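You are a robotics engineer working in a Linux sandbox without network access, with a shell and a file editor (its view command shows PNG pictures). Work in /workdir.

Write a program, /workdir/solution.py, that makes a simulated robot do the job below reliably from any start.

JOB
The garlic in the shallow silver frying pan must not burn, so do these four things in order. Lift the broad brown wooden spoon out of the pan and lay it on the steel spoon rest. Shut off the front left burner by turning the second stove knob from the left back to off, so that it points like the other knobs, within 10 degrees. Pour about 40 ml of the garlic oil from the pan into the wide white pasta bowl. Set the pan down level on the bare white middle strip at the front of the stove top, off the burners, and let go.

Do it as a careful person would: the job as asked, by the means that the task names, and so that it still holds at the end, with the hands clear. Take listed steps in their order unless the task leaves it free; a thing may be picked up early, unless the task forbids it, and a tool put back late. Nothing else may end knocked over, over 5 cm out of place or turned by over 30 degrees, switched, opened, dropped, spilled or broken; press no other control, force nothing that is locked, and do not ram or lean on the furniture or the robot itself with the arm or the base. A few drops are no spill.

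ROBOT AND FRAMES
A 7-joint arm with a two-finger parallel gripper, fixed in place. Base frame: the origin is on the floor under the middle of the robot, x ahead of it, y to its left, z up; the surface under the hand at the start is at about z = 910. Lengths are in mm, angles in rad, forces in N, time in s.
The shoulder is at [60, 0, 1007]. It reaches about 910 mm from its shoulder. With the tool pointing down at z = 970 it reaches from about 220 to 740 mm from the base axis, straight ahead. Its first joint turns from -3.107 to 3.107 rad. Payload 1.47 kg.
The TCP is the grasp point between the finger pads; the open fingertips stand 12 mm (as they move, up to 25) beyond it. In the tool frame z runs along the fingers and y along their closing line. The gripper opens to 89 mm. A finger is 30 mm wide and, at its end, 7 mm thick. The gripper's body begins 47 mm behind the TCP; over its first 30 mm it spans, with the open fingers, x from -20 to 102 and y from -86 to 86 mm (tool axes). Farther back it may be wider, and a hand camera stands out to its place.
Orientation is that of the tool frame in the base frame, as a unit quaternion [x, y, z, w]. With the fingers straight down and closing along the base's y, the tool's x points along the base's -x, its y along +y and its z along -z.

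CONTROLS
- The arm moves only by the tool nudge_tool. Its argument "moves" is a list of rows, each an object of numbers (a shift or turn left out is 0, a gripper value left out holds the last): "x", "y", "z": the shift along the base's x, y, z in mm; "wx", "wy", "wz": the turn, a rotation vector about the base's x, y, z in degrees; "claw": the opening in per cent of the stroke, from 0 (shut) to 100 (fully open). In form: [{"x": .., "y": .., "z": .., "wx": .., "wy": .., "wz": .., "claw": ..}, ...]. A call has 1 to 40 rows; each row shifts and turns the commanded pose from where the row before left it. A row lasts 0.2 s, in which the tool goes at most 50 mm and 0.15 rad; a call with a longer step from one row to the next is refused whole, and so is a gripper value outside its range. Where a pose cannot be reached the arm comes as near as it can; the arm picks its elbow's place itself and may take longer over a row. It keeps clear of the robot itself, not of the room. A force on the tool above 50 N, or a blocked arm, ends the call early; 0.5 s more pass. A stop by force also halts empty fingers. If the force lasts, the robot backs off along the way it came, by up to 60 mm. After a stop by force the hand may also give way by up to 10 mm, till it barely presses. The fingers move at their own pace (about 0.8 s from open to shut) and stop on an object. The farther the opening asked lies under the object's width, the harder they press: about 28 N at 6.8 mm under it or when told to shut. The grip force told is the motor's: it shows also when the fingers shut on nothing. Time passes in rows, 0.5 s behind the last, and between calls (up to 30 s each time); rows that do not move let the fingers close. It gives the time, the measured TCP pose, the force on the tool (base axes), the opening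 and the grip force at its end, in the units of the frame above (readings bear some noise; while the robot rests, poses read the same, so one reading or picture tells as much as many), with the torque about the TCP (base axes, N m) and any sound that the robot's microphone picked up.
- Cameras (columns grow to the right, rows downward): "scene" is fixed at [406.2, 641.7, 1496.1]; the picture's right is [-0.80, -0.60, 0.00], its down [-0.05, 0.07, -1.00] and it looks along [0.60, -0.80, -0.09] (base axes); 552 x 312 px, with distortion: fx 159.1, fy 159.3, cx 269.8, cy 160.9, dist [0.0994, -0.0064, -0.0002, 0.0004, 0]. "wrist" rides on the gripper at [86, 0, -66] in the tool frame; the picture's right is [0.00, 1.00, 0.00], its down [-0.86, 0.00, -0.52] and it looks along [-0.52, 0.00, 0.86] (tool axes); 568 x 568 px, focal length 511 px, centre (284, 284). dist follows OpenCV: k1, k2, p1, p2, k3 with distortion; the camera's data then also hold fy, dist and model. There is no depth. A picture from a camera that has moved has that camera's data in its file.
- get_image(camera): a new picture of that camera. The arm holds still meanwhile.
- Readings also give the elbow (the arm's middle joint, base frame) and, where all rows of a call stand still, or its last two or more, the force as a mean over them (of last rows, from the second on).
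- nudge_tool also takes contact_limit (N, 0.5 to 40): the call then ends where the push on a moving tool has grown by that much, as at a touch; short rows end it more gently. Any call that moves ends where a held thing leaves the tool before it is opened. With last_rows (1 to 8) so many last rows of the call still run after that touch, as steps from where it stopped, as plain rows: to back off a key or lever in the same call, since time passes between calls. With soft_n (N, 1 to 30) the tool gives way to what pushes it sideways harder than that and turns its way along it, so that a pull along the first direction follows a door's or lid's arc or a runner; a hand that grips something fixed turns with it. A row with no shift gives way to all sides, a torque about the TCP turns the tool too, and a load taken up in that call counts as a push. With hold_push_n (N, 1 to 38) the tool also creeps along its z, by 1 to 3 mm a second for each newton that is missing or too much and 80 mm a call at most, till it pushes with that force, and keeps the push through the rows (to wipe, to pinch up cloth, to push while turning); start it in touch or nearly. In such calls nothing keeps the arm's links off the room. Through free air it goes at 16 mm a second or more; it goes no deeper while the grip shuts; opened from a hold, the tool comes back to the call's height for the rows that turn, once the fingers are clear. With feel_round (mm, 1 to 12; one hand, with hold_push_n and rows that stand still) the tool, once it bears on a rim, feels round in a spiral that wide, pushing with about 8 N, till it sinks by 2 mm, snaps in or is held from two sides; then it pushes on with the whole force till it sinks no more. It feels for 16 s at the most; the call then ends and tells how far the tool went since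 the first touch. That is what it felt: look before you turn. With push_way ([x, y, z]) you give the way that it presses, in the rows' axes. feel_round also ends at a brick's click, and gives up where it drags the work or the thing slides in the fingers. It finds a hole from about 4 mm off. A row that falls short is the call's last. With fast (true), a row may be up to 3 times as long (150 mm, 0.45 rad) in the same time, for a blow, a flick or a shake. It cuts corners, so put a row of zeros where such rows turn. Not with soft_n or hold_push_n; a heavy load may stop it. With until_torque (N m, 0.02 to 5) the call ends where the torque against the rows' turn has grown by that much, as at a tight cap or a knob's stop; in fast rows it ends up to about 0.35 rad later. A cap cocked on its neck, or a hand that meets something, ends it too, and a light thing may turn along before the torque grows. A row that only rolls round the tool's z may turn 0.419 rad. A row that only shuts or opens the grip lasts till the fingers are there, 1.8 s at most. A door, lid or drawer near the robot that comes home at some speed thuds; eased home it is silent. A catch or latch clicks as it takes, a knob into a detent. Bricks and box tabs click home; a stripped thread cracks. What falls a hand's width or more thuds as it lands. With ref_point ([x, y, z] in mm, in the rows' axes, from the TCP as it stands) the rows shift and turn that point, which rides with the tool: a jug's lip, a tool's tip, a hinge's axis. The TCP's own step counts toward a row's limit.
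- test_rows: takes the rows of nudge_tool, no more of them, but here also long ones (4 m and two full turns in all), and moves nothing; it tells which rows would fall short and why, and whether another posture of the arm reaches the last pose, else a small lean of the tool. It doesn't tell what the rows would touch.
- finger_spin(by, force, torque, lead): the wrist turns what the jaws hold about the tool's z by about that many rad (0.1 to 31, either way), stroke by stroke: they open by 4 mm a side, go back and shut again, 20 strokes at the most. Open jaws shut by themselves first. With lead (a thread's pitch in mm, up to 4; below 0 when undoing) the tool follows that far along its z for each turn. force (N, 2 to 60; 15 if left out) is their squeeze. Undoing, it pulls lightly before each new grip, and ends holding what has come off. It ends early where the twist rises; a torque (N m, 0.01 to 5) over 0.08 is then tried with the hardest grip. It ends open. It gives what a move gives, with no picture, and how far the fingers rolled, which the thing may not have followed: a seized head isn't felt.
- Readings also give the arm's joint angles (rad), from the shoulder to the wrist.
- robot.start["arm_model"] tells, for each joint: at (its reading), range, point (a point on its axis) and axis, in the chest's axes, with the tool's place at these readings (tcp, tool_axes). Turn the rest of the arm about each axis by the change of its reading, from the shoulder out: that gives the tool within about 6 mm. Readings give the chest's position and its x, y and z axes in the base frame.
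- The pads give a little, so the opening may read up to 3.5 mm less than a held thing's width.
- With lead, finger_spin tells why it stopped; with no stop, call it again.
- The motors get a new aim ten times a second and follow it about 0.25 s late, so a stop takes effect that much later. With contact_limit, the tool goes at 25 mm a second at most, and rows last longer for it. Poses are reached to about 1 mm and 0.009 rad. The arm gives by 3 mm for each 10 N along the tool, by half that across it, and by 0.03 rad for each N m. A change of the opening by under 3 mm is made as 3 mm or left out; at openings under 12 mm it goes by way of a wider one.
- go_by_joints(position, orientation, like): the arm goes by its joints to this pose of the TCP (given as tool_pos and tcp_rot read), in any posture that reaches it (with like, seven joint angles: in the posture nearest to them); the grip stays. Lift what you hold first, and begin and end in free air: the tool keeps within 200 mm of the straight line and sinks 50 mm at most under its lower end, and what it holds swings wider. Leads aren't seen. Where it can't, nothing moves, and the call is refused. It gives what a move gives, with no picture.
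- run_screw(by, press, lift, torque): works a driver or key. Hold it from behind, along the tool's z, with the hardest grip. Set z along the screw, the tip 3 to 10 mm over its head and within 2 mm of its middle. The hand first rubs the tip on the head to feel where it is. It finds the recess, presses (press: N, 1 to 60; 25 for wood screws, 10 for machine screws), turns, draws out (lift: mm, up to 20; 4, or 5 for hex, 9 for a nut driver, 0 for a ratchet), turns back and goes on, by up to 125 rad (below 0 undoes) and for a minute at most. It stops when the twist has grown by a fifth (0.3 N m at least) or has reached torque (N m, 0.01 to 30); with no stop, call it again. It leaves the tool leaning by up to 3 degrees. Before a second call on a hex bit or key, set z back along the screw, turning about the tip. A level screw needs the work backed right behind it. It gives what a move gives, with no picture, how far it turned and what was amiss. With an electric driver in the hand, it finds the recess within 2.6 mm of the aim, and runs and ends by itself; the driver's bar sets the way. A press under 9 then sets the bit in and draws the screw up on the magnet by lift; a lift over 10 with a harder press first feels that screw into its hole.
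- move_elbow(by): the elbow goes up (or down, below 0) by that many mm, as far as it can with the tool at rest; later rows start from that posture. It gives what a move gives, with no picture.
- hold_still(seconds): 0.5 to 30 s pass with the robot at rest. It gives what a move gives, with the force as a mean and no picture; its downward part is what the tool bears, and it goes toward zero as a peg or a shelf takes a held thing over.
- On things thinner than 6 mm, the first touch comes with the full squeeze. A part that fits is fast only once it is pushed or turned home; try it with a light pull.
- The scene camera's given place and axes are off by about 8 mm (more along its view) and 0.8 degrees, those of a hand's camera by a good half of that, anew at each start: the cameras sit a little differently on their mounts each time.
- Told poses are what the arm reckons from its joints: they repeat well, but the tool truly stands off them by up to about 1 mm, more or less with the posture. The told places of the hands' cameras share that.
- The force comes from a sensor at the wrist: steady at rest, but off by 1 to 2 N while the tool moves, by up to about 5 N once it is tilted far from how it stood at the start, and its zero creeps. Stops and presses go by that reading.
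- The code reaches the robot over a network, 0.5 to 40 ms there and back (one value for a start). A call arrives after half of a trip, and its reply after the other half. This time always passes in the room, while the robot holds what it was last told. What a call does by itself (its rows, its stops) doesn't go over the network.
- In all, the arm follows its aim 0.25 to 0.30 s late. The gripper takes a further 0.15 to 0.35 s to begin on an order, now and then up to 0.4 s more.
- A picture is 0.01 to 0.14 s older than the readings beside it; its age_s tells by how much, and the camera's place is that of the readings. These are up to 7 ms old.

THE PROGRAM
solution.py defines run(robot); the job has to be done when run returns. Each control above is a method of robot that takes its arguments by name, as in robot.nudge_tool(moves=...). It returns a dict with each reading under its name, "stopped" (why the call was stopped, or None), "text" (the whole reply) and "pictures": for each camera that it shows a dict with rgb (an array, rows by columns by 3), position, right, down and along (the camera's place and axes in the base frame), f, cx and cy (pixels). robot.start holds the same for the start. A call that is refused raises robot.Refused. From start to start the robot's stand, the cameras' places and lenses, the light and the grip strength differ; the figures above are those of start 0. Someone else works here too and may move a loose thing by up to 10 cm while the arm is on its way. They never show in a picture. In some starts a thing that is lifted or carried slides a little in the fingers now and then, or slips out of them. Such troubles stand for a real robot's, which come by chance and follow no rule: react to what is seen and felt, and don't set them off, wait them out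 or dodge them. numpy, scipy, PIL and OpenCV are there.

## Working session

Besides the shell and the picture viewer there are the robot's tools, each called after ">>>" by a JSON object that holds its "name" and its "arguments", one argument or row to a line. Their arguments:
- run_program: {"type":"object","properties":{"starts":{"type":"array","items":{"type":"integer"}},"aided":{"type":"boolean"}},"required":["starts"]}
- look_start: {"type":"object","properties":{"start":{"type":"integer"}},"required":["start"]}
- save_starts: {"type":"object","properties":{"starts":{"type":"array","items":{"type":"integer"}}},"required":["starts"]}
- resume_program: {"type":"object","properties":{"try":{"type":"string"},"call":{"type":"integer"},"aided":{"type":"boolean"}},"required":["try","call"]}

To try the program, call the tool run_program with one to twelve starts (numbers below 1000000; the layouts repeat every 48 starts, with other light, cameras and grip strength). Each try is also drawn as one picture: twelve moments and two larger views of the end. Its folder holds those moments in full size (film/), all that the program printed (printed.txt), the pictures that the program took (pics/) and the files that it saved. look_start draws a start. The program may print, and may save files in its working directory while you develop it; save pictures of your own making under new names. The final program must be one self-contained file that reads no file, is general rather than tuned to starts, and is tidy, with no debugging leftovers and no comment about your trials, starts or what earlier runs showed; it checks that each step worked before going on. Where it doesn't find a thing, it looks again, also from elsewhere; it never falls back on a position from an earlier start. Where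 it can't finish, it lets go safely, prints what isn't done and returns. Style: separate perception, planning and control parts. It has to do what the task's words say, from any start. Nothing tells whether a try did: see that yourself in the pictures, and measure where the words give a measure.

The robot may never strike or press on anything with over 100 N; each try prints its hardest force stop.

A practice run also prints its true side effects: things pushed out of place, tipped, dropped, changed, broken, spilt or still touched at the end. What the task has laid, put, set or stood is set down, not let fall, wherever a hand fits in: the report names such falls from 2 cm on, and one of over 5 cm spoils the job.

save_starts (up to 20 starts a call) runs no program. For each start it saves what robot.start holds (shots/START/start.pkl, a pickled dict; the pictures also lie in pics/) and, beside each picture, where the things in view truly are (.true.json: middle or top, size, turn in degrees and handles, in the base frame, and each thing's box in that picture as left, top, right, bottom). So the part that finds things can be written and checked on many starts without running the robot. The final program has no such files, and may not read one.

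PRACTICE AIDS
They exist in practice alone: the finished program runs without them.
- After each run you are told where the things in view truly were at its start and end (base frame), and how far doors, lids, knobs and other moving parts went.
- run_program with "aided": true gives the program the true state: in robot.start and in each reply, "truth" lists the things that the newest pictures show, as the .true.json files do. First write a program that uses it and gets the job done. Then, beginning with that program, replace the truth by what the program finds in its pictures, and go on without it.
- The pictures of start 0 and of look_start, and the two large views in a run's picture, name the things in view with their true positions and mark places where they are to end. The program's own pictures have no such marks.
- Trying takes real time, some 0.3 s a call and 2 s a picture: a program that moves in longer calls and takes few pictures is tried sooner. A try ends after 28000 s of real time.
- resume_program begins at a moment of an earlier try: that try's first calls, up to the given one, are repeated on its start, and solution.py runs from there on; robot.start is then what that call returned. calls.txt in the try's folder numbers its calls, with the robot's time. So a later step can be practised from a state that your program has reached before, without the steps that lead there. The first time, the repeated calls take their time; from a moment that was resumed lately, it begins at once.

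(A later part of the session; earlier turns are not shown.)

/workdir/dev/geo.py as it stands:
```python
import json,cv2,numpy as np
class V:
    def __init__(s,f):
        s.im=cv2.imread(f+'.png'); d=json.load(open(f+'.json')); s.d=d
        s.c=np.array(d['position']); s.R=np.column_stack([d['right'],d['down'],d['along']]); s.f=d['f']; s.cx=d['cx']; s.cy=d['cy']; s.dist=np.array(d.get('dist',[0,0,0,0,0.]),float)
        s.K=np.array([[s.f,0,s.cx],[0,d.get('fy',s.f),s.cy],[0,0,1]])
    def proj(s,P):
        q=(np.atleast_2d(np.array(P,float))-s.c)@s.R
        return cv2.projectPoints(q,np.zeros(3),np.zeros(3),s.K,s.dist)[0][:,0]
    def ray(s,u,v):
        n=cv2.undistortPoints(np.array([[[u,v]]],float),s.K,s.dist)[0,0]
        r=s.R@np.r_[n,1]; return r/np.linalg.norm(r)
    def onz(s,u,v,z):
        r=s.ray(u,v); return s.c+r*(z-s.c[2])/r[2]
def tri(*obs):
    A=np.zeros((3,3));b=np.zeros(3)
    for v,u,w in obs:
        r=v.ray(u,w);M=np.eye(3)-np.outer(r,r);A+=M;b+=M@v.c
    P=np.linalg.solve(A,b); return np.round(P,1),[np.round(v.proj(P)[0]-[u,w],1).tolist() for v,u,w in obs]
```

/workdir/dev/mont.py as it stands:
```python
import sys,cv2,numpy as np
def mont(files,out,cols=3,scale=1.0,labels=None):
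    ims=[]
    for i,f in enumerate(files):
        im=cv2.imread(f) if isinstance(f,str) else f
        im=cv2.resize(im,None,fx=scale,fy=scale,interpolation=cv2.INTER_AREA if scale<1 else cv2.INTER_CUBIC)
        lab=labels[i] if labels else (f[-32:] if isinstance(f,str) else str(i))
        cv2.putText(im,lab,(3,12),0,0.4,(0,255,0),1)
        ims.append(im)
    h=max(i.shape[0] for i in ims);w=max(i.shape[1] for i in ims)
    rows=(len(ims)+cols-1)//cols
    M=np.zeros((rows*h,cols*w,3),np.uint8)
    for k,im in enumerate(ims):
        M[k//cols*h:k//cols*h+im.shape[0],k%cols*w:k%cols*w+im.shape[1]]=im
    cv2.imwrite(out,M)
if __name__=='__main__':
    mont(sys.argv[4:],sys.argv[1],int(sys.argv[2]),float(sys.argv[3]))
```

>>> {"name": "run_program", "arguments": {
  "starts": [0],
  "aided": true
}}

```text
start 0: the program ran to its end; ended at 26 s after 26 calls; force stops 0; side effects: none; picture: runs/006_start0/film.png
truly, at the start (base frame, mm): wooden spoon middle [369.0, -452.0, 985.0], turned 147.0 degrees; spoon rest middle [252.0, -711.0, 930.0], turned -91.0 degrees; front left burner knob middle [485.0, -303.0, 838.0], turned to 90.0 degrees (shut 0.0, open 165.0); frying pan middle [408.0, -429.0, 978.0], turned 152.0 degrees; pasta bowl middle [62.0, -469.0, 956.0], turned 180.0 degrees; stove middle strip top [281.0, -435.0, 914.0], turned 180.0 degrees; burner grate middle [62.0, -472.0, 922.0], turned 180.0 degrees; stock pot lid middle [62.0, -699.0, 1094.0], turned -90.0 degrees; stock pot middle [62.0, -699.0, 1003.0], turned -90.0 degrees; burner grate middle [62.0, -696.0, 922.0], turned 0.0 degrees; oven knob middle [283.0, -303.0, 838.0], turned to 0.0 degrees (shut 0.0, open 265.0); burner grate middle [500.0, -472.0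, 922.0], turned -180.0 degrees
truly, at the end (base frame, mm): wooden spoon middle [369.0, -452.0, 985.0], turned 147.0 degrees; spoon rest middle [252.0, -711.0, 930.0], turned -91.0 degrees; front left burner knob middle [485.0, -303.0, 838.0], turned to 90.0 degrees (shut 0.0, open 165.0); frying pan middle [408.0, -429.0, 978.0], turned 152.0 degrees; pasta bowl middle [62.0, -469.0, 956.0], turned 180.0 degrees; stove middle strip top [281.0, -435.0, 914.0], turned 180.0 degrees; burner grate middle [500.0, -472.0, 922.0], turned -180.0 degrees; oven knob middle [283.0, -303.0, 838.0], turned to 0.0 degrees (shut 0.0, open 265.0); back left burner knob middle [585.0, -303.0, 838.0], turned to 0.0 degrees (shut 0.0, open 165.0)
truly, parts that move: front left burner knob turns from 0 (shut) to 165 (open) degrees: 90 at the start, 90 to 90 on the way, 90 at the end; oven knob turns from 0 (shut) to 265 (open) degrees: 0 at the start, 0 to 0 on the way, 0 at the end; back left burner knob turns from 0 (shut) to 165 (open) degrees: 0 at the start, 0 to 0 on the way, 0 at the end; hood light knob turns from 0 (shut) to 90 (open) degrees: 90 at the start, 90 to 90 on the way, 90 at the end
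 t=4.4 p=[ 200.3 -400.2 1200.1] err [ 0.3 -0.2  0.1] 0.3 F=[0.1, -0.3, 0.3] M=[0.05, 0.01, 0.0] w=88.8 g=0.0 q=[-1.17 -0.24 -0.08  1.67  0.05  1.55 -0.37] stop=None
o 110 80 t=6.1 p=[ 299.3 -395.5 1247.6] err [ 0.4 -0.8 -0. ] 0.4 F=[1.5, -0.5, 0.6] M=[0.11, 0.19, -0.11] w=88.8 g=0.1 q=[-1.2  -0.5   0.17  2.   -0.07  0.93  0.22] stop=None
o 95 70 t=7.3 p=[ 266.6 -370.6 1244.9] err [-0.4  0.3 -0.8] 0.1 F=[1.0, -0.4, 0.6] M=[0.11, 0.12, -0.13] w=88.8 g=0.1 q=[-1.35 -0.72  0.3   2.23 -0.22  0.8   0.55] stop=None
o 100 55 t=9.0 p=[ 214.  -499.2 1153.4] err [-0.6  0.   1.1] 0.2 F=[1.5, -0.3, 1.3] M=[0.18, 0.13, -0.21] w=88.8 g=0.0 q=[-1.66 -0.43  0.3   2.5  -0.42 -0.11  0.54] stop=None
o 115 45 t=10.2 p=[ 170.6 -547.9 1063.7] err [ 0.8  0.  -0.3] 0.5 F=[2.3, -1.0, 0.5] M=[0.14, 0.14, -0.25] w=88.8 g=0.0 q=[-1.74  0.07  0.11  2.49 -0.66 -0.84  0.35] stop=None
o 75 45 t=12.1 p=[ 302.5 -522.1 1078.3] err [-0.3  0.8  0.1] 0.3 F=[1.4, 1.1, 1.5] M=[0.15, 0.0, -0.16] w=88.8 g=0.0 q=[-1.11  0.44  0.51  1.9   1.36 -1.26 -0.91] stop=None
o 75 80 t=14.4 p=[  91.9 -387.8 1208.1] err [-0.3 -0.5  0. ] 0.1 F=[0.4, 0.2, 0.4] M=[0.01, 0.06, -0.05] w=88.8 g=0.1 q=[-1.26 -0.25  0.04  1.66  2.72 -1.14 -2.47] stop=None
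o 147 90 t=17.2 p=[ 257.1 -368.1 1148. ] err [ 0.2  0.4 -1. ] 0.3 F=[1.5, -0.6, 0.3] M=[0.09, 0.21, -0.02] w=88.8 g=0.1 q=[ 0.66 -0.7  -1.08  1.62  2.47 -1.3  -3.06] stop=None
o 147 75 t=18.4 p=[ 232.5 -352.7 1105.1] err [ 0.3 -0.3  0.3] 0.3 F=[1.7, -1.0, 1.2] M=[0.18, 0.3, -0.02] w=88.8 g=0.1 q=[ 0.37 -1.06 -0.79  2.13  2.22 -1.05 -2.84] stop=None
o 147 88 t=20.5 p=[ 404.2 -428.5 1201.7] err [-44.8  19.9 -25.8] 2.7 F=[1.4, -0.7, 0.7] M=[0.12, 0.22, -0.01] w=88.8 g=0.1 q=[ 1.77 -0.87 -1.27  0.68  1.81 -1.65 -3.06] stop=None
o 130 65 t=22.0 p=[ 393.4 -360.6 1186.9] err [-0.5 -0.1 -0.2] 0.1 F=[2.4, -0.9, 1.4] M=[0.19, 0.31, -0.16] w=88.8 g=0.0 q=[ 0.88 -0.69 -0.91  1.92  1.78 -1.1  -2.06] stop=None
o 80 55 t=24.2 p=[ 355.5 -255.  1141. ] err [0.1 0.7 0.6] 0.4 F=[1.1, 0.7, 1.2] M=[0.11, 0.04, -0.15] w=88.8 g=0.0 q=[ 0.78  0.08 -0.89  1.99  2.03 -1.42 -1.12] stop=None
o 62 40 t=25.6 p=[ 414.  -244.1 1097.5] err [ 0.5 -1.1 -0.2] 0.3 F=[1.4, 1.3, 1.1] M=[0.11, -0.04, -0.1] w=88.8 g=0.1 q=[ 0.48  0.74 -0.84  1.57  2.3  -1.48 -1.12] stop=None
```

```bash
cd /workdir/runs/006_start0/pics; python3 /workdir/dev/mont.py /tmp/a.png 3 1 $(ls *_wrist.png | tail -12 | head -6);  python3 /workdir/dev/mont.py /tmp/b.png 3 1 $(ls *_wrist.png | tail -6)
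```

```text
(no output)
```

View /tmp/a.png

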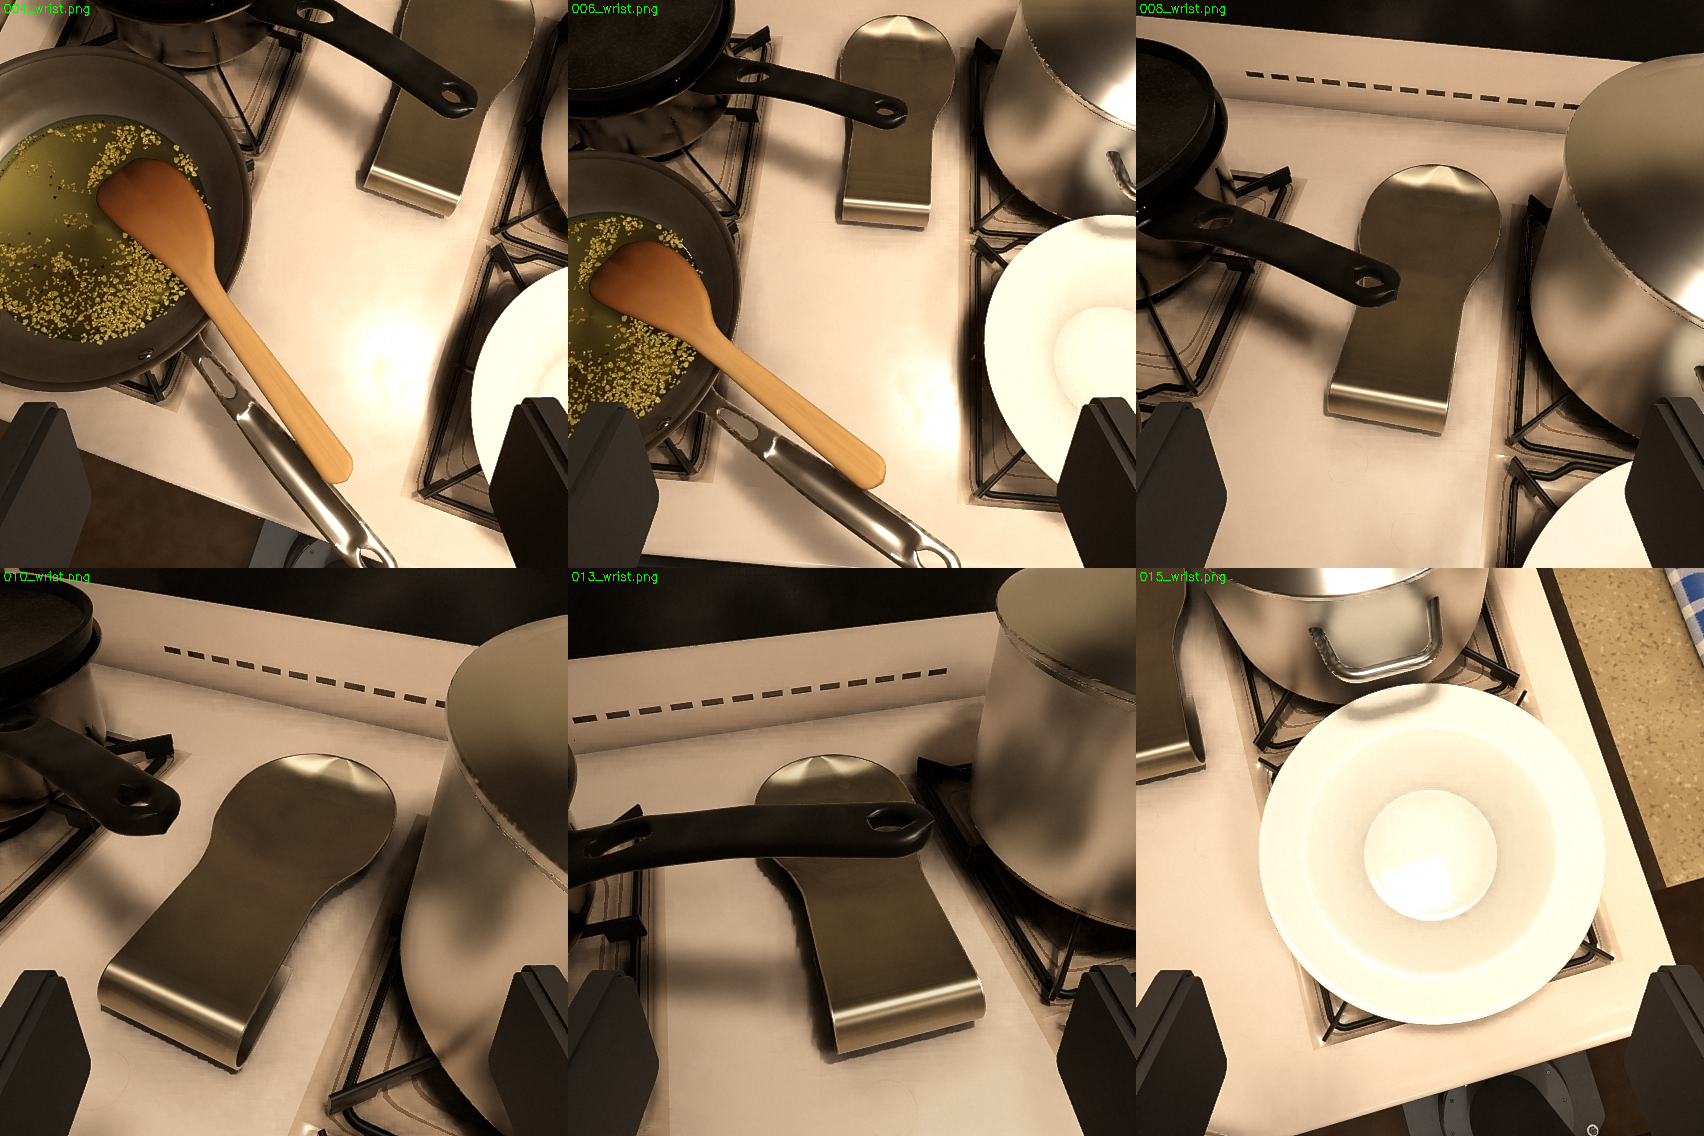

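View /tmp/b.png

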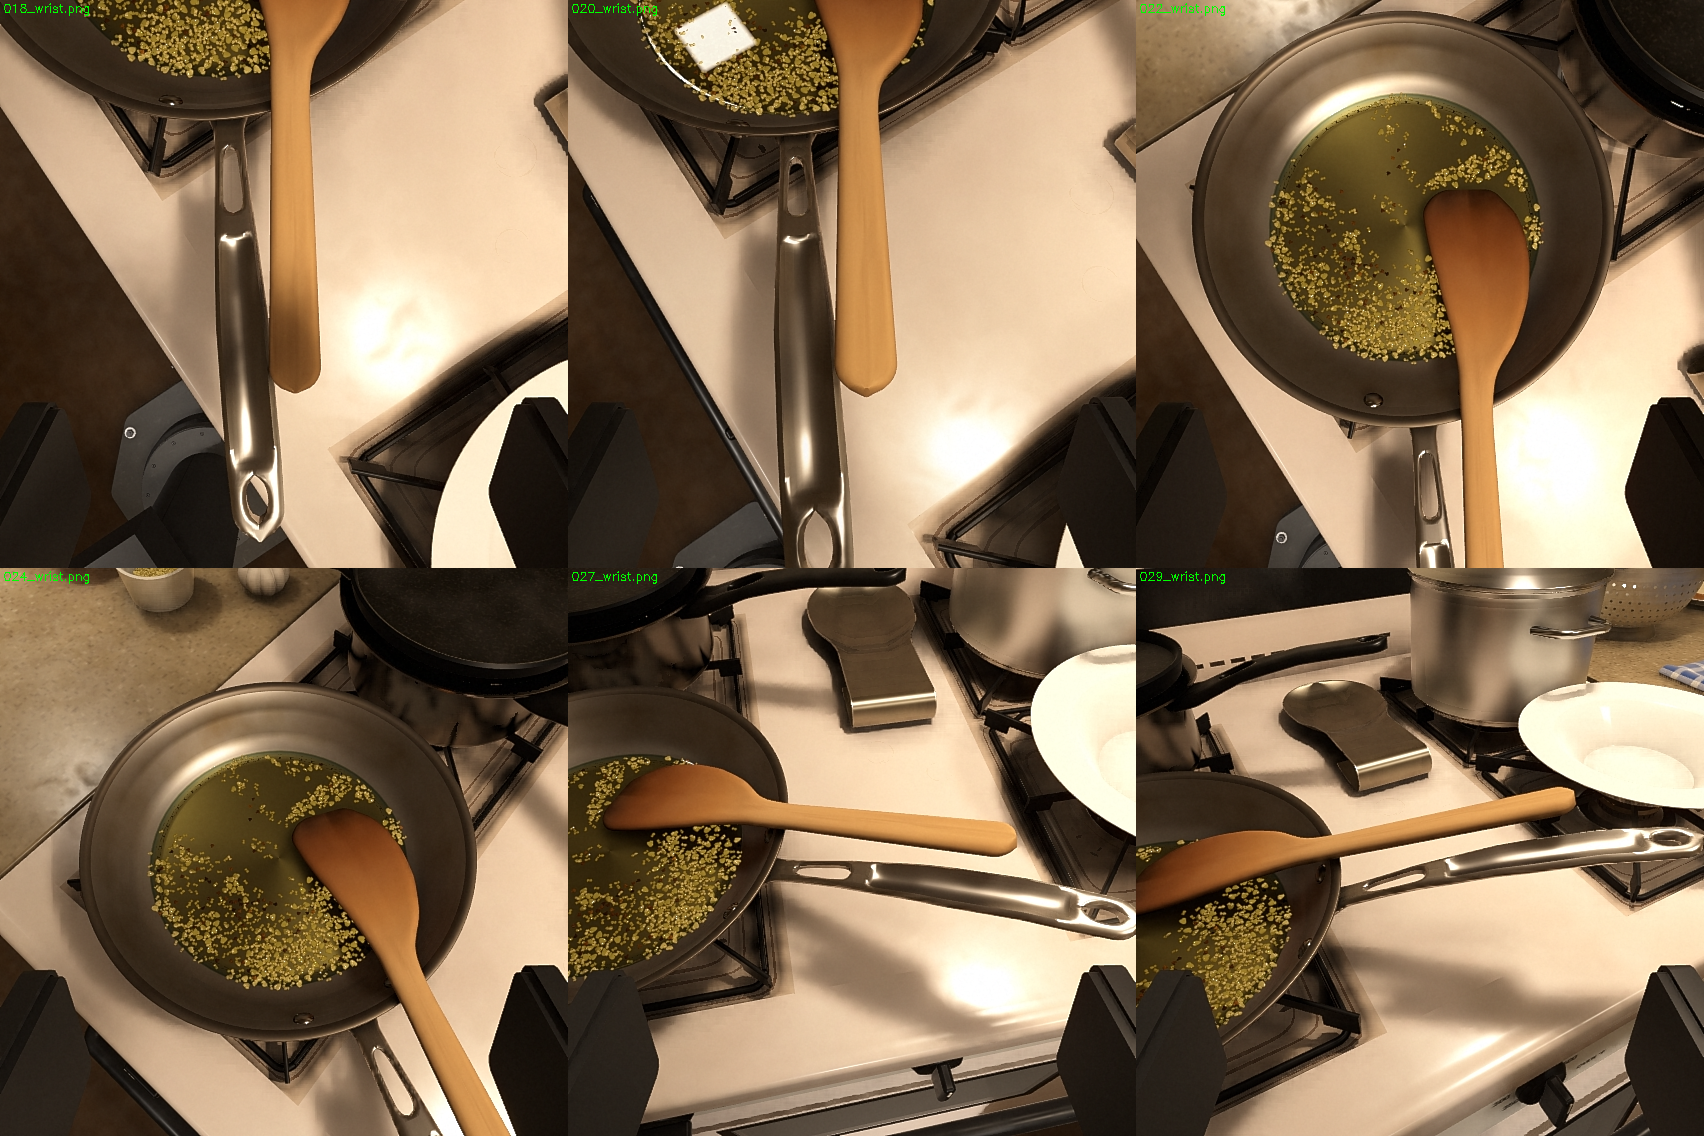

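```bash
cd /workdir; cat > dev/ba.py <<'E'
import glob,itertools
from geo import *
from scipy.optimize import least_squares
from scipy.spatial.transform import Rotation as Rot
def matches(vs):
    sift=cv2.SIFT_create(contrastThreshold=0.02); F=[]
    for v in vs:
        g=cv2.cvtColor(v.im,cv2.COLOR_BGR2GRAY); m=np.full(g.shape,255,np.uint8); m[380:,:110]=0; m[380:,460:]=0
        k,d=sift.detectAndCompute(g,m); F.append((np.array([p.pt for p in k])-0.25,d))
    bf=cv2.BFMatcher(); O=[]
    for i,j in itertools.combinations(range(len(vs)),2):
        if np.linalg.norm(vs[i].c-vs[j].c)<20: continue
        for a,b in bf.knnMatch(F[i][1],F[j][1],k=2):
            if a.distance<0.7*b.distance: O.append((i,j,*F[i][0][a.queryIdx],*F[j][0][a.trainIdx]))
    return np.array(O)
def resid(x,vs,O,pp=(0,0)):
    dR=Rot.from_rotvec(x[3:6]/1000).as_matrix()
    C=np.array([v.c+v.R@x[:3] for v in vs]); R=np.array([v.R@dR for v in vs])
    i=O[:,0].astype(int); j=O[:,1].astype(int); f=vs[0].f*(1+(x[6]/1000 if len(x)>6 else 0))
    def ray(k,uv):
        r=np.einsum('nij,nj->ni',R[k],np.c_[(uv-283.5)/f,np.ones(len(k))]); return r/np.linalg.norm(r,axis=1)[:,None]
    a=ray(i,O[:,2:4]); b=ray(j,O[:,4:6]); t=C[j]-C[i]; t/=np.linalg.norm(t,axis=1)[:,None]
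    e=np.einsum('ni,ni->n',np.cross(a,b),t)
    return f*e/np.sqrt((np.cross(a,t)**2).sum(1)+(np.cross(b,t)**2).sum(1))
if __name__=='__main__':
    fs=sorted(glob.glob('/workdir/runs/00[56]_start0/pics/*wrist.png')); fs=[f for f in fs if '000_' not in f]
    vs=[V(f[:-4]) for f in fs]; O=matches(vs); r=resid(np.zeros(6),vs,O); O=O[abs(r)<10]; print(len(O),np.median(abs(r)))
    for n in (6,7):
        s=least_squares(resid,np.zeros(n),args=(vs,O),loss='cauchy',f_scale=0.7); print(s.x.round(2),np.median(abs(s.fun)),np.sqrt(np.diag(np.linalg.inv(s.jac.T@s.jac))).round(2))
E
cd dev; python3 ba.py
```

```text
4736 1.1858645455803423
[-2.19 -2.32  2.95 -6.44  5.96  8.34] 0.2546662180042144 [0.12 0.2  0.12 0.46 0.31 0.27]
[-2.17 -2.39  2.46 -6.62  5.91  8.37  1.4 ] 0.2549717717680312 [0.12 0.21 0.52 0.5  0.32 0.27 1.44]
```

```bash
cd /workdir; cat >> dev/geo.py <<'E'
from scipy.spatial.transform import Rotation as Rot
from scipy.optimize import least_squares
from scipy.ndimage import map_coordinates, gaussian_filter
import glob
CAL0=np.array([-2.19,-2.32,2.95,-6.44,5.96,8.34])
def load(run,n,cal=CAL0,cam='wrist'):
    v=V(glob.glob(f'/workdir/runs/{run:03d}_*/pics/{n:03d}_{cam}.png')[0][:-4]); v.name=f'{run}/{n}'
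    if cam=='wrist':
        v.c=v.c+v.R@cal[:3]; v.R=v.R@Rot.from_rotvec(cal[3:]/1000).as_matrix(); v.K[0,2]-=0.5; v.K[1,2]-=0.5
    return v
def ortho(v,o,ex,ey,w,h,s=2):
    X,Y=np.meshgrid(np.arange(w[0]*s,w[1]*s)/s,np.arange(h[0]*s,h[1]*s)/s)
    P=np.array(o,float)+X[...,None]*np.array(ex)+Y[...,None]*np.array(ey)
    uv=v.proj(P.reshape(-1,3)).reshape(X.shape+(2,)).astype(np.float32)
    return cv2.remap(v.im,uv[...,0],uv[...,1],cv2.INTER_CUBIC)
def circ(x,n=120):
    a=np.linspace(0,2*np.pi,n,endpoint=False); return np.c_[x[0]+x[3]*np.cos(a),x[1]+x[3]*np.sin(a),np.full(n,x[2])]
def fitcurve(fn,x0,vs,reach=(8,5,3,2),thr=3):
    x=np.array(x0,float)
    for r in reach:
        obs=[]
        for v in vs:
            uv=v.proj(fn(x)); t=np.roll(uv,-1,0)-np.roll(uv,1,0); n=np.c_[t[:,1],-t[:,0]]; n/=np.linalg.norm(n,axis=1)[:,None]
            s=np.arange(-r-1,r+1.01,0.25); pts=uv[:,None]+s[None,:,None]*n[:,None]
            g=np.stack([map_coordinates(gaussian_filter(v.im[...,c].astype(float),0.7),[pts[...,1],pts[...,0]],order=1,cval=np.nan) for c in range(3)],-1)
            gr=np.linalg.norm(g[:,8:]-g[:,:-8],axis=-1); ok=~np.isnan(gr).any(1); gr=np.nan_to_num(gr); k=gr.argmax(1); ok&=gr.max(1)>thr
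            obs.append((v,ok,uv+s[4:-4][k][:,None]*n,n))
        def res(x): return np.concatenate([((v.proj(fn(x))-p)*n).sum(1)[ok] for v,ok,p,n in obs])
        so=least_squares(res,x,loss='cauchy',f_scale=0.5); x=so.x
    return x.round(2),np.median(abs(so.fun)).round(2)
def draw(v,curves,s=1,crop=None):
    im=cv2.resize(v.im,None,fx=s,fy=s,interpolation=cv2.INTER_CUBIC)
    for c in curves:
        for p in (v.proj(c)+0.5)*s:
            if np.abs(p).max()<5000: cv2.circle(im,(int(p[0]),int(p[1])),1,(255,255,0),-1)
    if crop: im=im[crop[1]*s:crop[3]*s,crop[0]*s:crop[2]*s]
    return im
E
cd dev; cat > m1.py <<'E'
from geo import *
from mont import mont
A={n:load(5,n) for n in (3,10,12,15,17,19,22)}; B={n:load(6,n) for n in (4,6,8,10,13,15,18,20,22,24,27,29)}
pv=[A[3],A[17],B[4],B[22],B[24],B[27]]
for z in (975,980,985): print('rim',fitcurve(circ,[497.6,-476.7,z,132.5],pv))
for z in (940,945): print('oil',fitcurve(circ,[497.6,-476.7,z,90],pv))
bv=[A[3],A[10],A[12],B[15],B[29],B[6]]
print('bowl rim',fitcurve(circ,[62,-469,978,114],bv))
print('bowl in',fitcurve(circ,[62,-469,970,84],bv,thr=1))
print('bowl base',fitcurve(circ,[62,-469,940,48],bv,thr=1))
def crop(v,x0,y0,x1,y1,s): 
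    im=cv2.resize(v.im[y0:y1,x0:x1],None,fx=s,fy=s,interpolation=cv2.INTER_CUBIC); return im
mont([crop(A[19],180,0,400,568,2),crop(A[22],0,0,568,568,2)],'/tmp/a.png',2,1,['19 x0=180','22'])
E
python3 m1.py
```

```text
rim (array([ 496.39, -476.95,  980.73,  135.27]), np.float64(0.29))
rim (array([ 496.39, -476.95,  980.74,  135.27]), np.float64(0.28))
rim (array([ 496.39, -476.95,  980.73,  135.27]), np.float64(0.3))
oil (array([ 498.82, -478.41,  941.23,   94.81]), np.float64(1.06))
oil (array([ 497.89, -478.21,  941.27,   95.63]), np.float64(0.89))
bowl rim (array([  61.02, -469.34,  980.4 ,  115.09]), np.float64(0.28))
bowl in (array([  60.36, -468.99,  975.94,   83.5 ]), np.float64(0.97))
bowl base (array([  61.25, -469.06,  941.33,   49.11]), np.float64(0.28))
```

View /tmp/a.png

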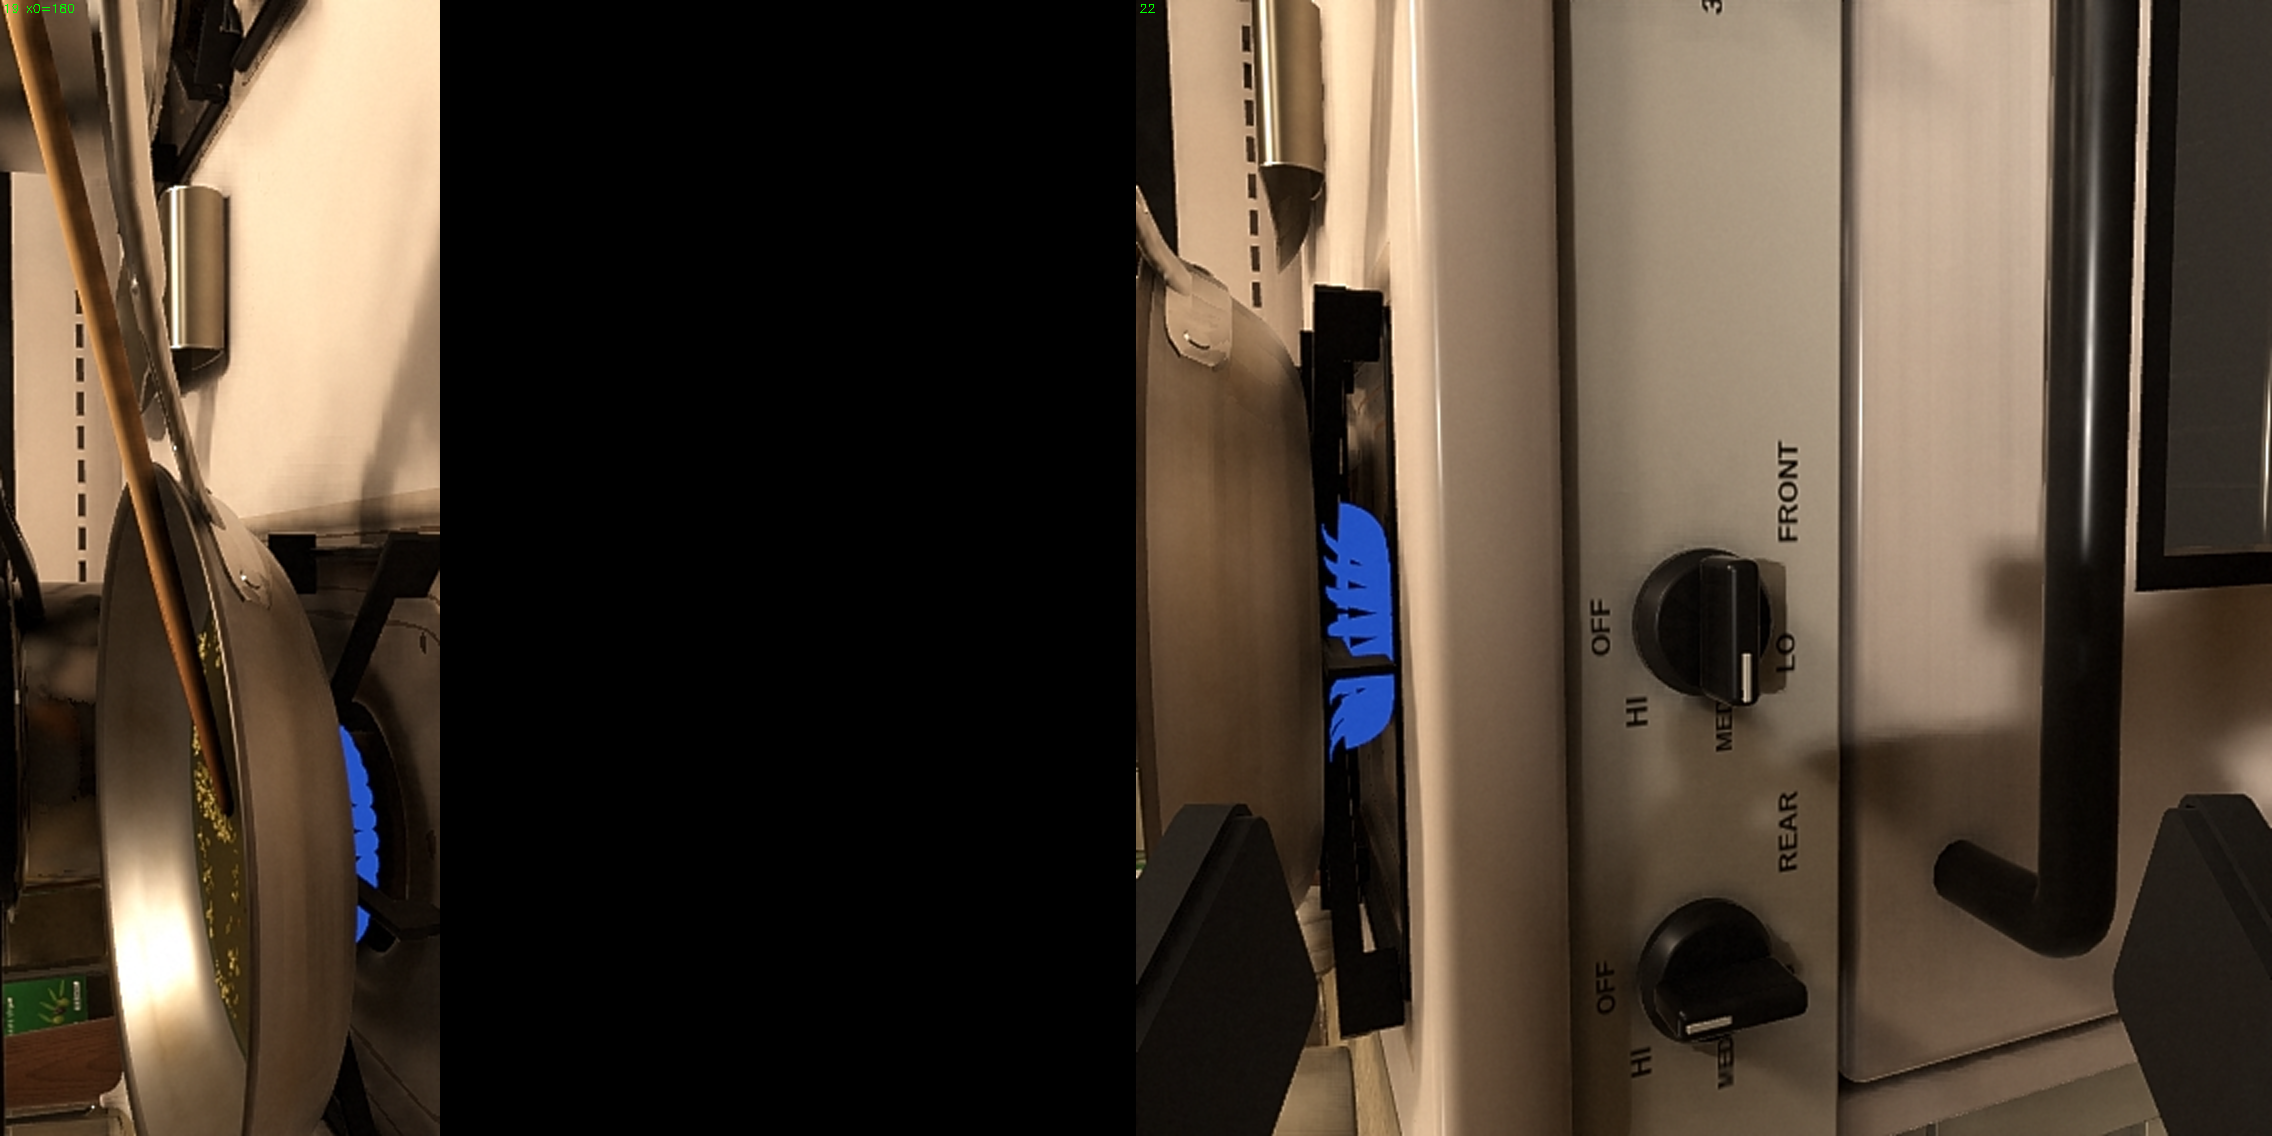

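```bash
cd /workdir/dev; cat > m2.py <<'E'
from geo import *
from mont import mont
A={n:load(5,n) for n in (3,10,12,15,17,19,22)}; B={n:load(6,n) for n in (4,6,8,10,13,15,18,20,22,24,27,29)}
def d(yaw,el=0): 
    y,e=np.radians([yaw,el]); return np.array([np.cos(y)*np.cos(e),np.sin(y)*np.cos(e),np.sin(e)])
def grid(im,w,h,s,st=20):
    for x in range(int(np.ceil(w[0]/st))*st,w[1],st):
        cv2.line(im,((x-w[0])*s,0),((x-w[0])*s,8),(0,255,0),1); cv2.putText(im,str(x),((x-w[0])*s-10,20),0,0.35,(0,255,0),1)
        for y in range(int(np.ceil(h[0]/10))*10,h[1],10):
            cv2.circle(im,((x-w[0])*s,(y-h[0])*s),1 if y else 2,(255,255,0),-1)
    for y in range(int(np.ceil(h[0]/10))*10,h[1],10): cv2.putText(im,str(y),(2,(y-h[0])*s+4),0,0.35,(0,255,0),1)
    return im
if __name__=='__main__':
    o=np.array([496.4,-477,935.])
    ims=[]
    for v in (A[19],B[29]):
        ims.append(grid(ortho(v,o,d(152),[0,0,-1],(100,350),(-110,-20),4),(100,350),(-110,-20),4))
    for v in (B[18],B[20]):
        ims.append(grid(ortho(v,o+[0,0,73-250*np.tan(np.radians(12))],d(152)+[0,0,np.tan(np.radians(12))],d(62),(100,350),(-60,30),4),(100,350),(-60,30),4))
    so=np.array([369,-452,986.+4])
    for v in (B[4],B[6],B[22],B[18]):
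        ims.append(grid(ortho(v,so,d(147,18),d(57),(-165,165),(-55,55),3),(-165,165),(-55,55),3))
    mont(ims,'/tmp/a.png',2,1)
E
python3 m2.py
```

```text
(no output)
```

View /tmp/a.png

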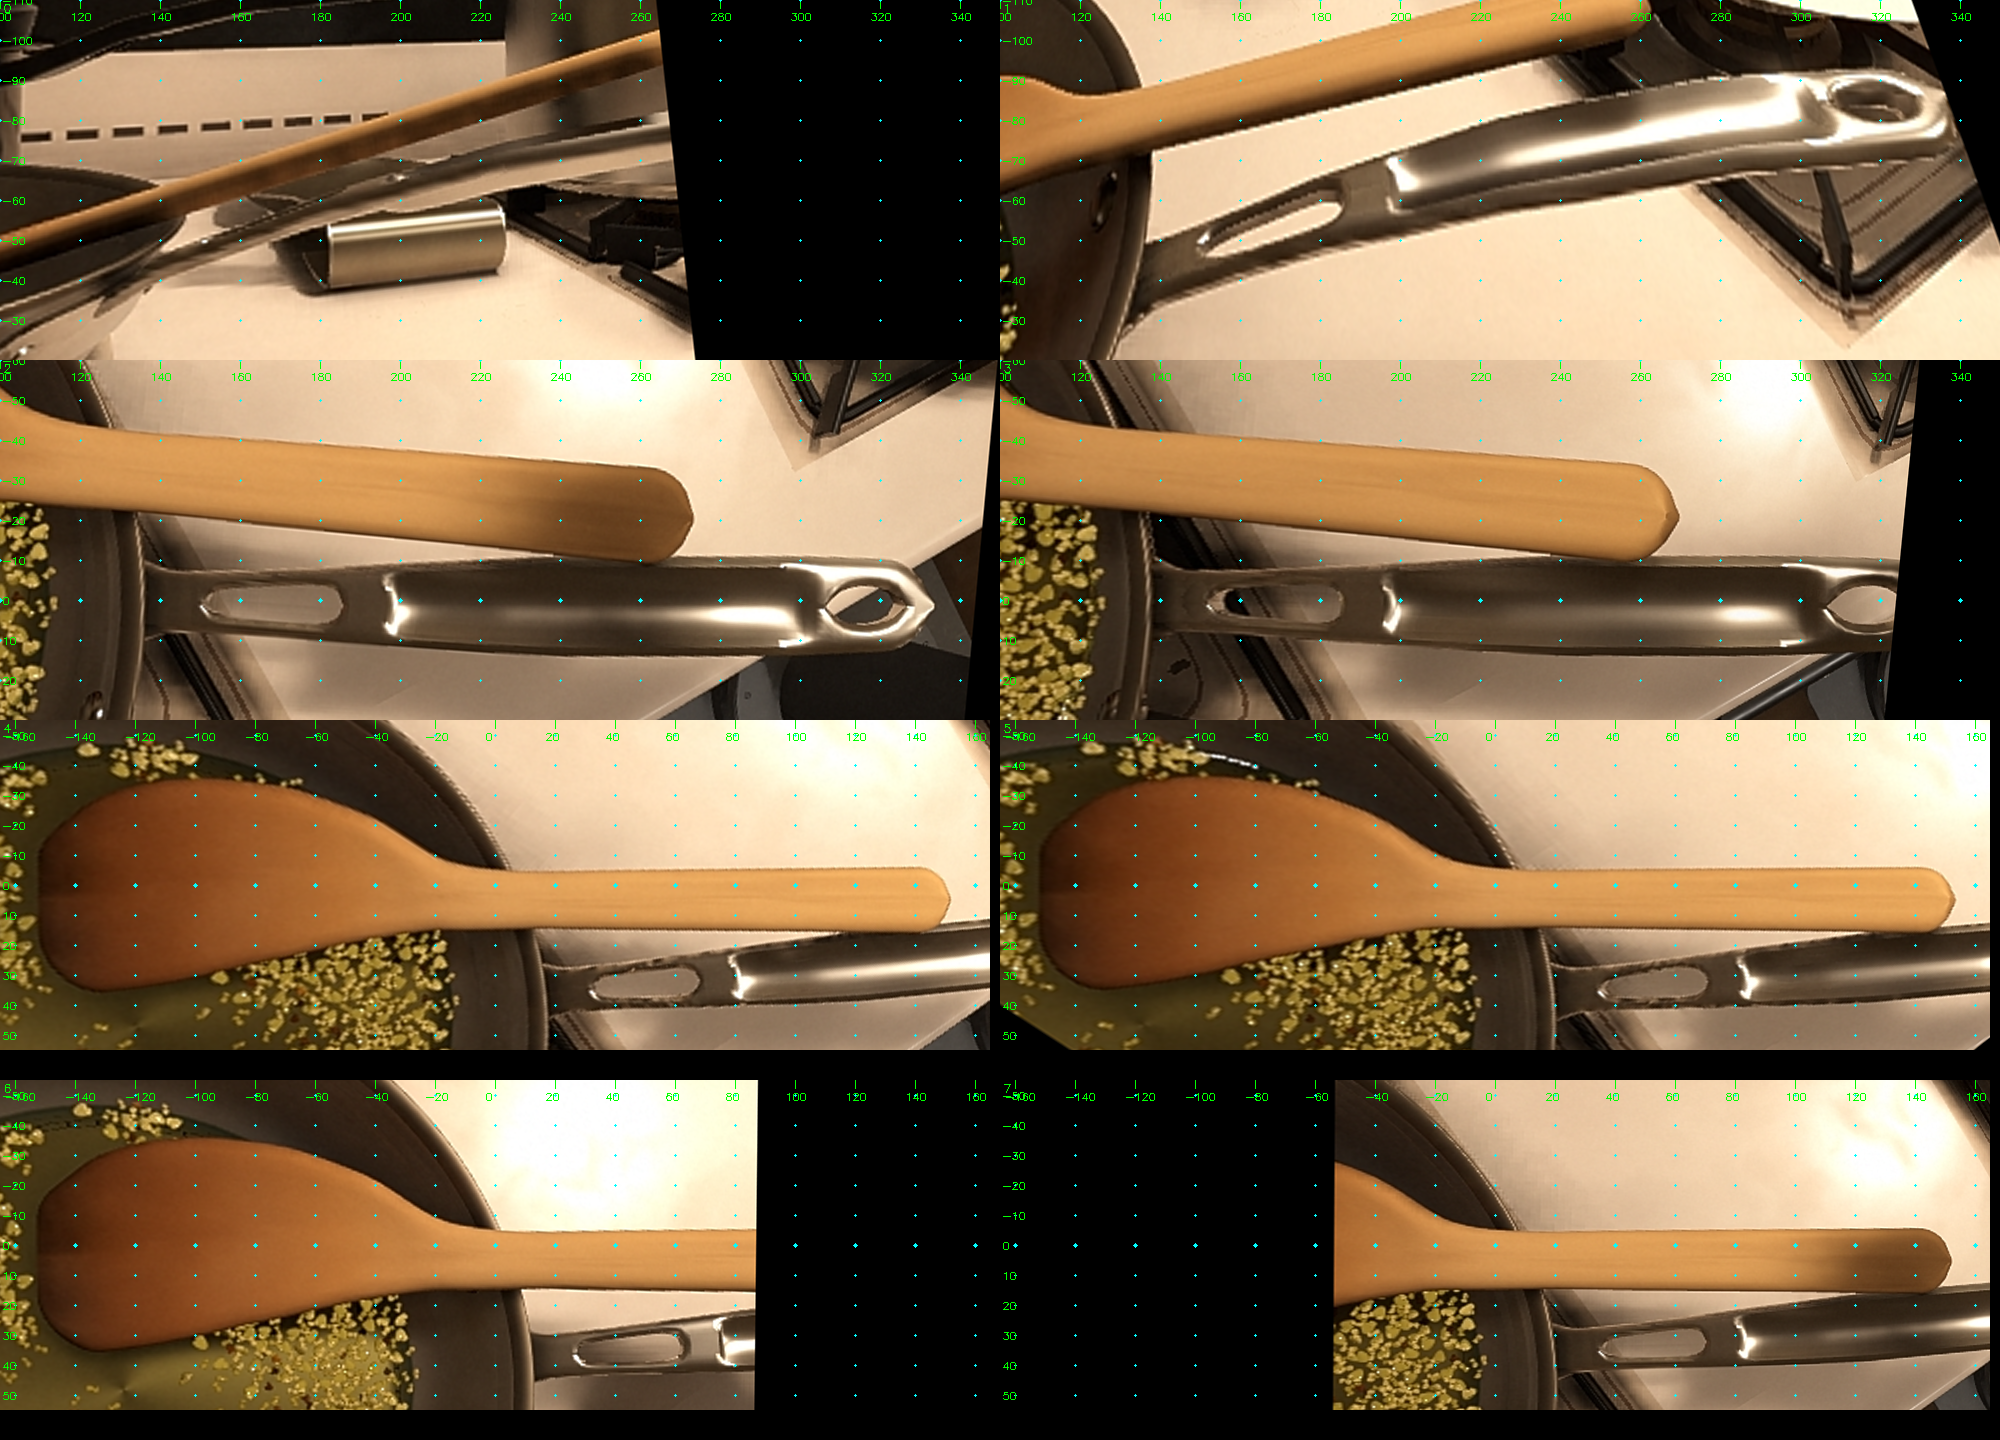

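```bash
cd /workdir/dev; cat > m3.py <<'E'
from m2 import *
ims=[]
for v,z in ((B[4],934),(A[10],934),(B[6],934),(A[3],915)):
    im=ortho(v,[0,0,z],[-1,0,0],[0,1,0],(-480,-80),(-650,-290),2); ims.append(grid(im,(-480,-80),(-650,-290),2))
mont(ims,'/tmp/a.png',2,1)
print('rest back',tri((B[6],897-568,16),(B[8],1433-1136,165),(B[10],318,754-568)))
print('curl L top',tri((B[8],1329-1136,385),(B[10],101,972-568),(B[13],833-568,1020-568),(B[27],851-568,701-568)))
print('curl R top',tri((B[8],1446-1136,404),(B[10],246,1026-568),(B[13],984-568,988-568),(B[27],934-568,696-568)))
print('knob pointer',tri((A[22],(1746-1136)/2,702/2),(A[17],547,1524-1136+2)))
# rest outline
def rest(x):
    # y along, half width, z
    S=np.array([0,40,80,120,140,160,185,210,230,243.]); 
    from scipy.interpolate import PchipInterpolator as P
    t=np.linspace(0,1,len(S)); s=np.linspace(0,1,50)
    yy=P(t,S)(s); w=P(t,np.r_[x[3:12],0.])(s); z=P(t,x[12:22])(s)
    a=np.radians(x[2]); e=np.array([np.cos(a),np.sin(a)]); n=np.array([-e[1],e[0]])
    L=np.c_[x[:2]+yy[:,None]*e+w[:,None]*n,z]; R=np.c_[x[:2]+yy[:,None]*e-w[:,None]*n,z]
    return np.r_[L[4:],R[::-1][1:-4]]
x0=np.r_[254,-590,-91,40,40,41,45,52,58,58,48,28, 943,942,937,931,929,928,928,928,928,928]
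vs=[B[6],B[8],B[10],B[13],B[27],B[29],A[17],B[4]]
x,e=fitcurve(rest,x0,vs,reach=(6,6,4,3,2)); print(x,e)
mont([draw(v,[rest(x)]) for v in vs[:6]],'/tmp/b.png',3,1)
E
python3 m3.py
```

```text
rest back (array([ 255.5, -803.1,  957.3]), [[-1.2, 2.1], [-1.1, 2.4], [4.0, -5.0]])
curl L top (array([ 292.3, -599.1,  945.4]), [[-0.6, 3.2], [1.5, -3.9], [0.4, -0.9], [-0.0, 0.4]])
curl R top (array([ 214.1, -600.5,  940.5]), [[0.9, 3.9], [0.3, 5.6], [-5.6, -4.4], [-0.2, -2.0]])
knob pointer (array([ 492. , -292.5,  830.8]), [[7.2, -22.9], [-3.5, 17.1]])
[ 253.74 -590.15  -91.13   13.19   39.07   38.34   43.97   54.35   57.97
   58.98   51.36   36.35  987.28  942.1   939.73  935.12  934.02  934.35
  932.81  934.05  934.05  933.52] 0.56
```

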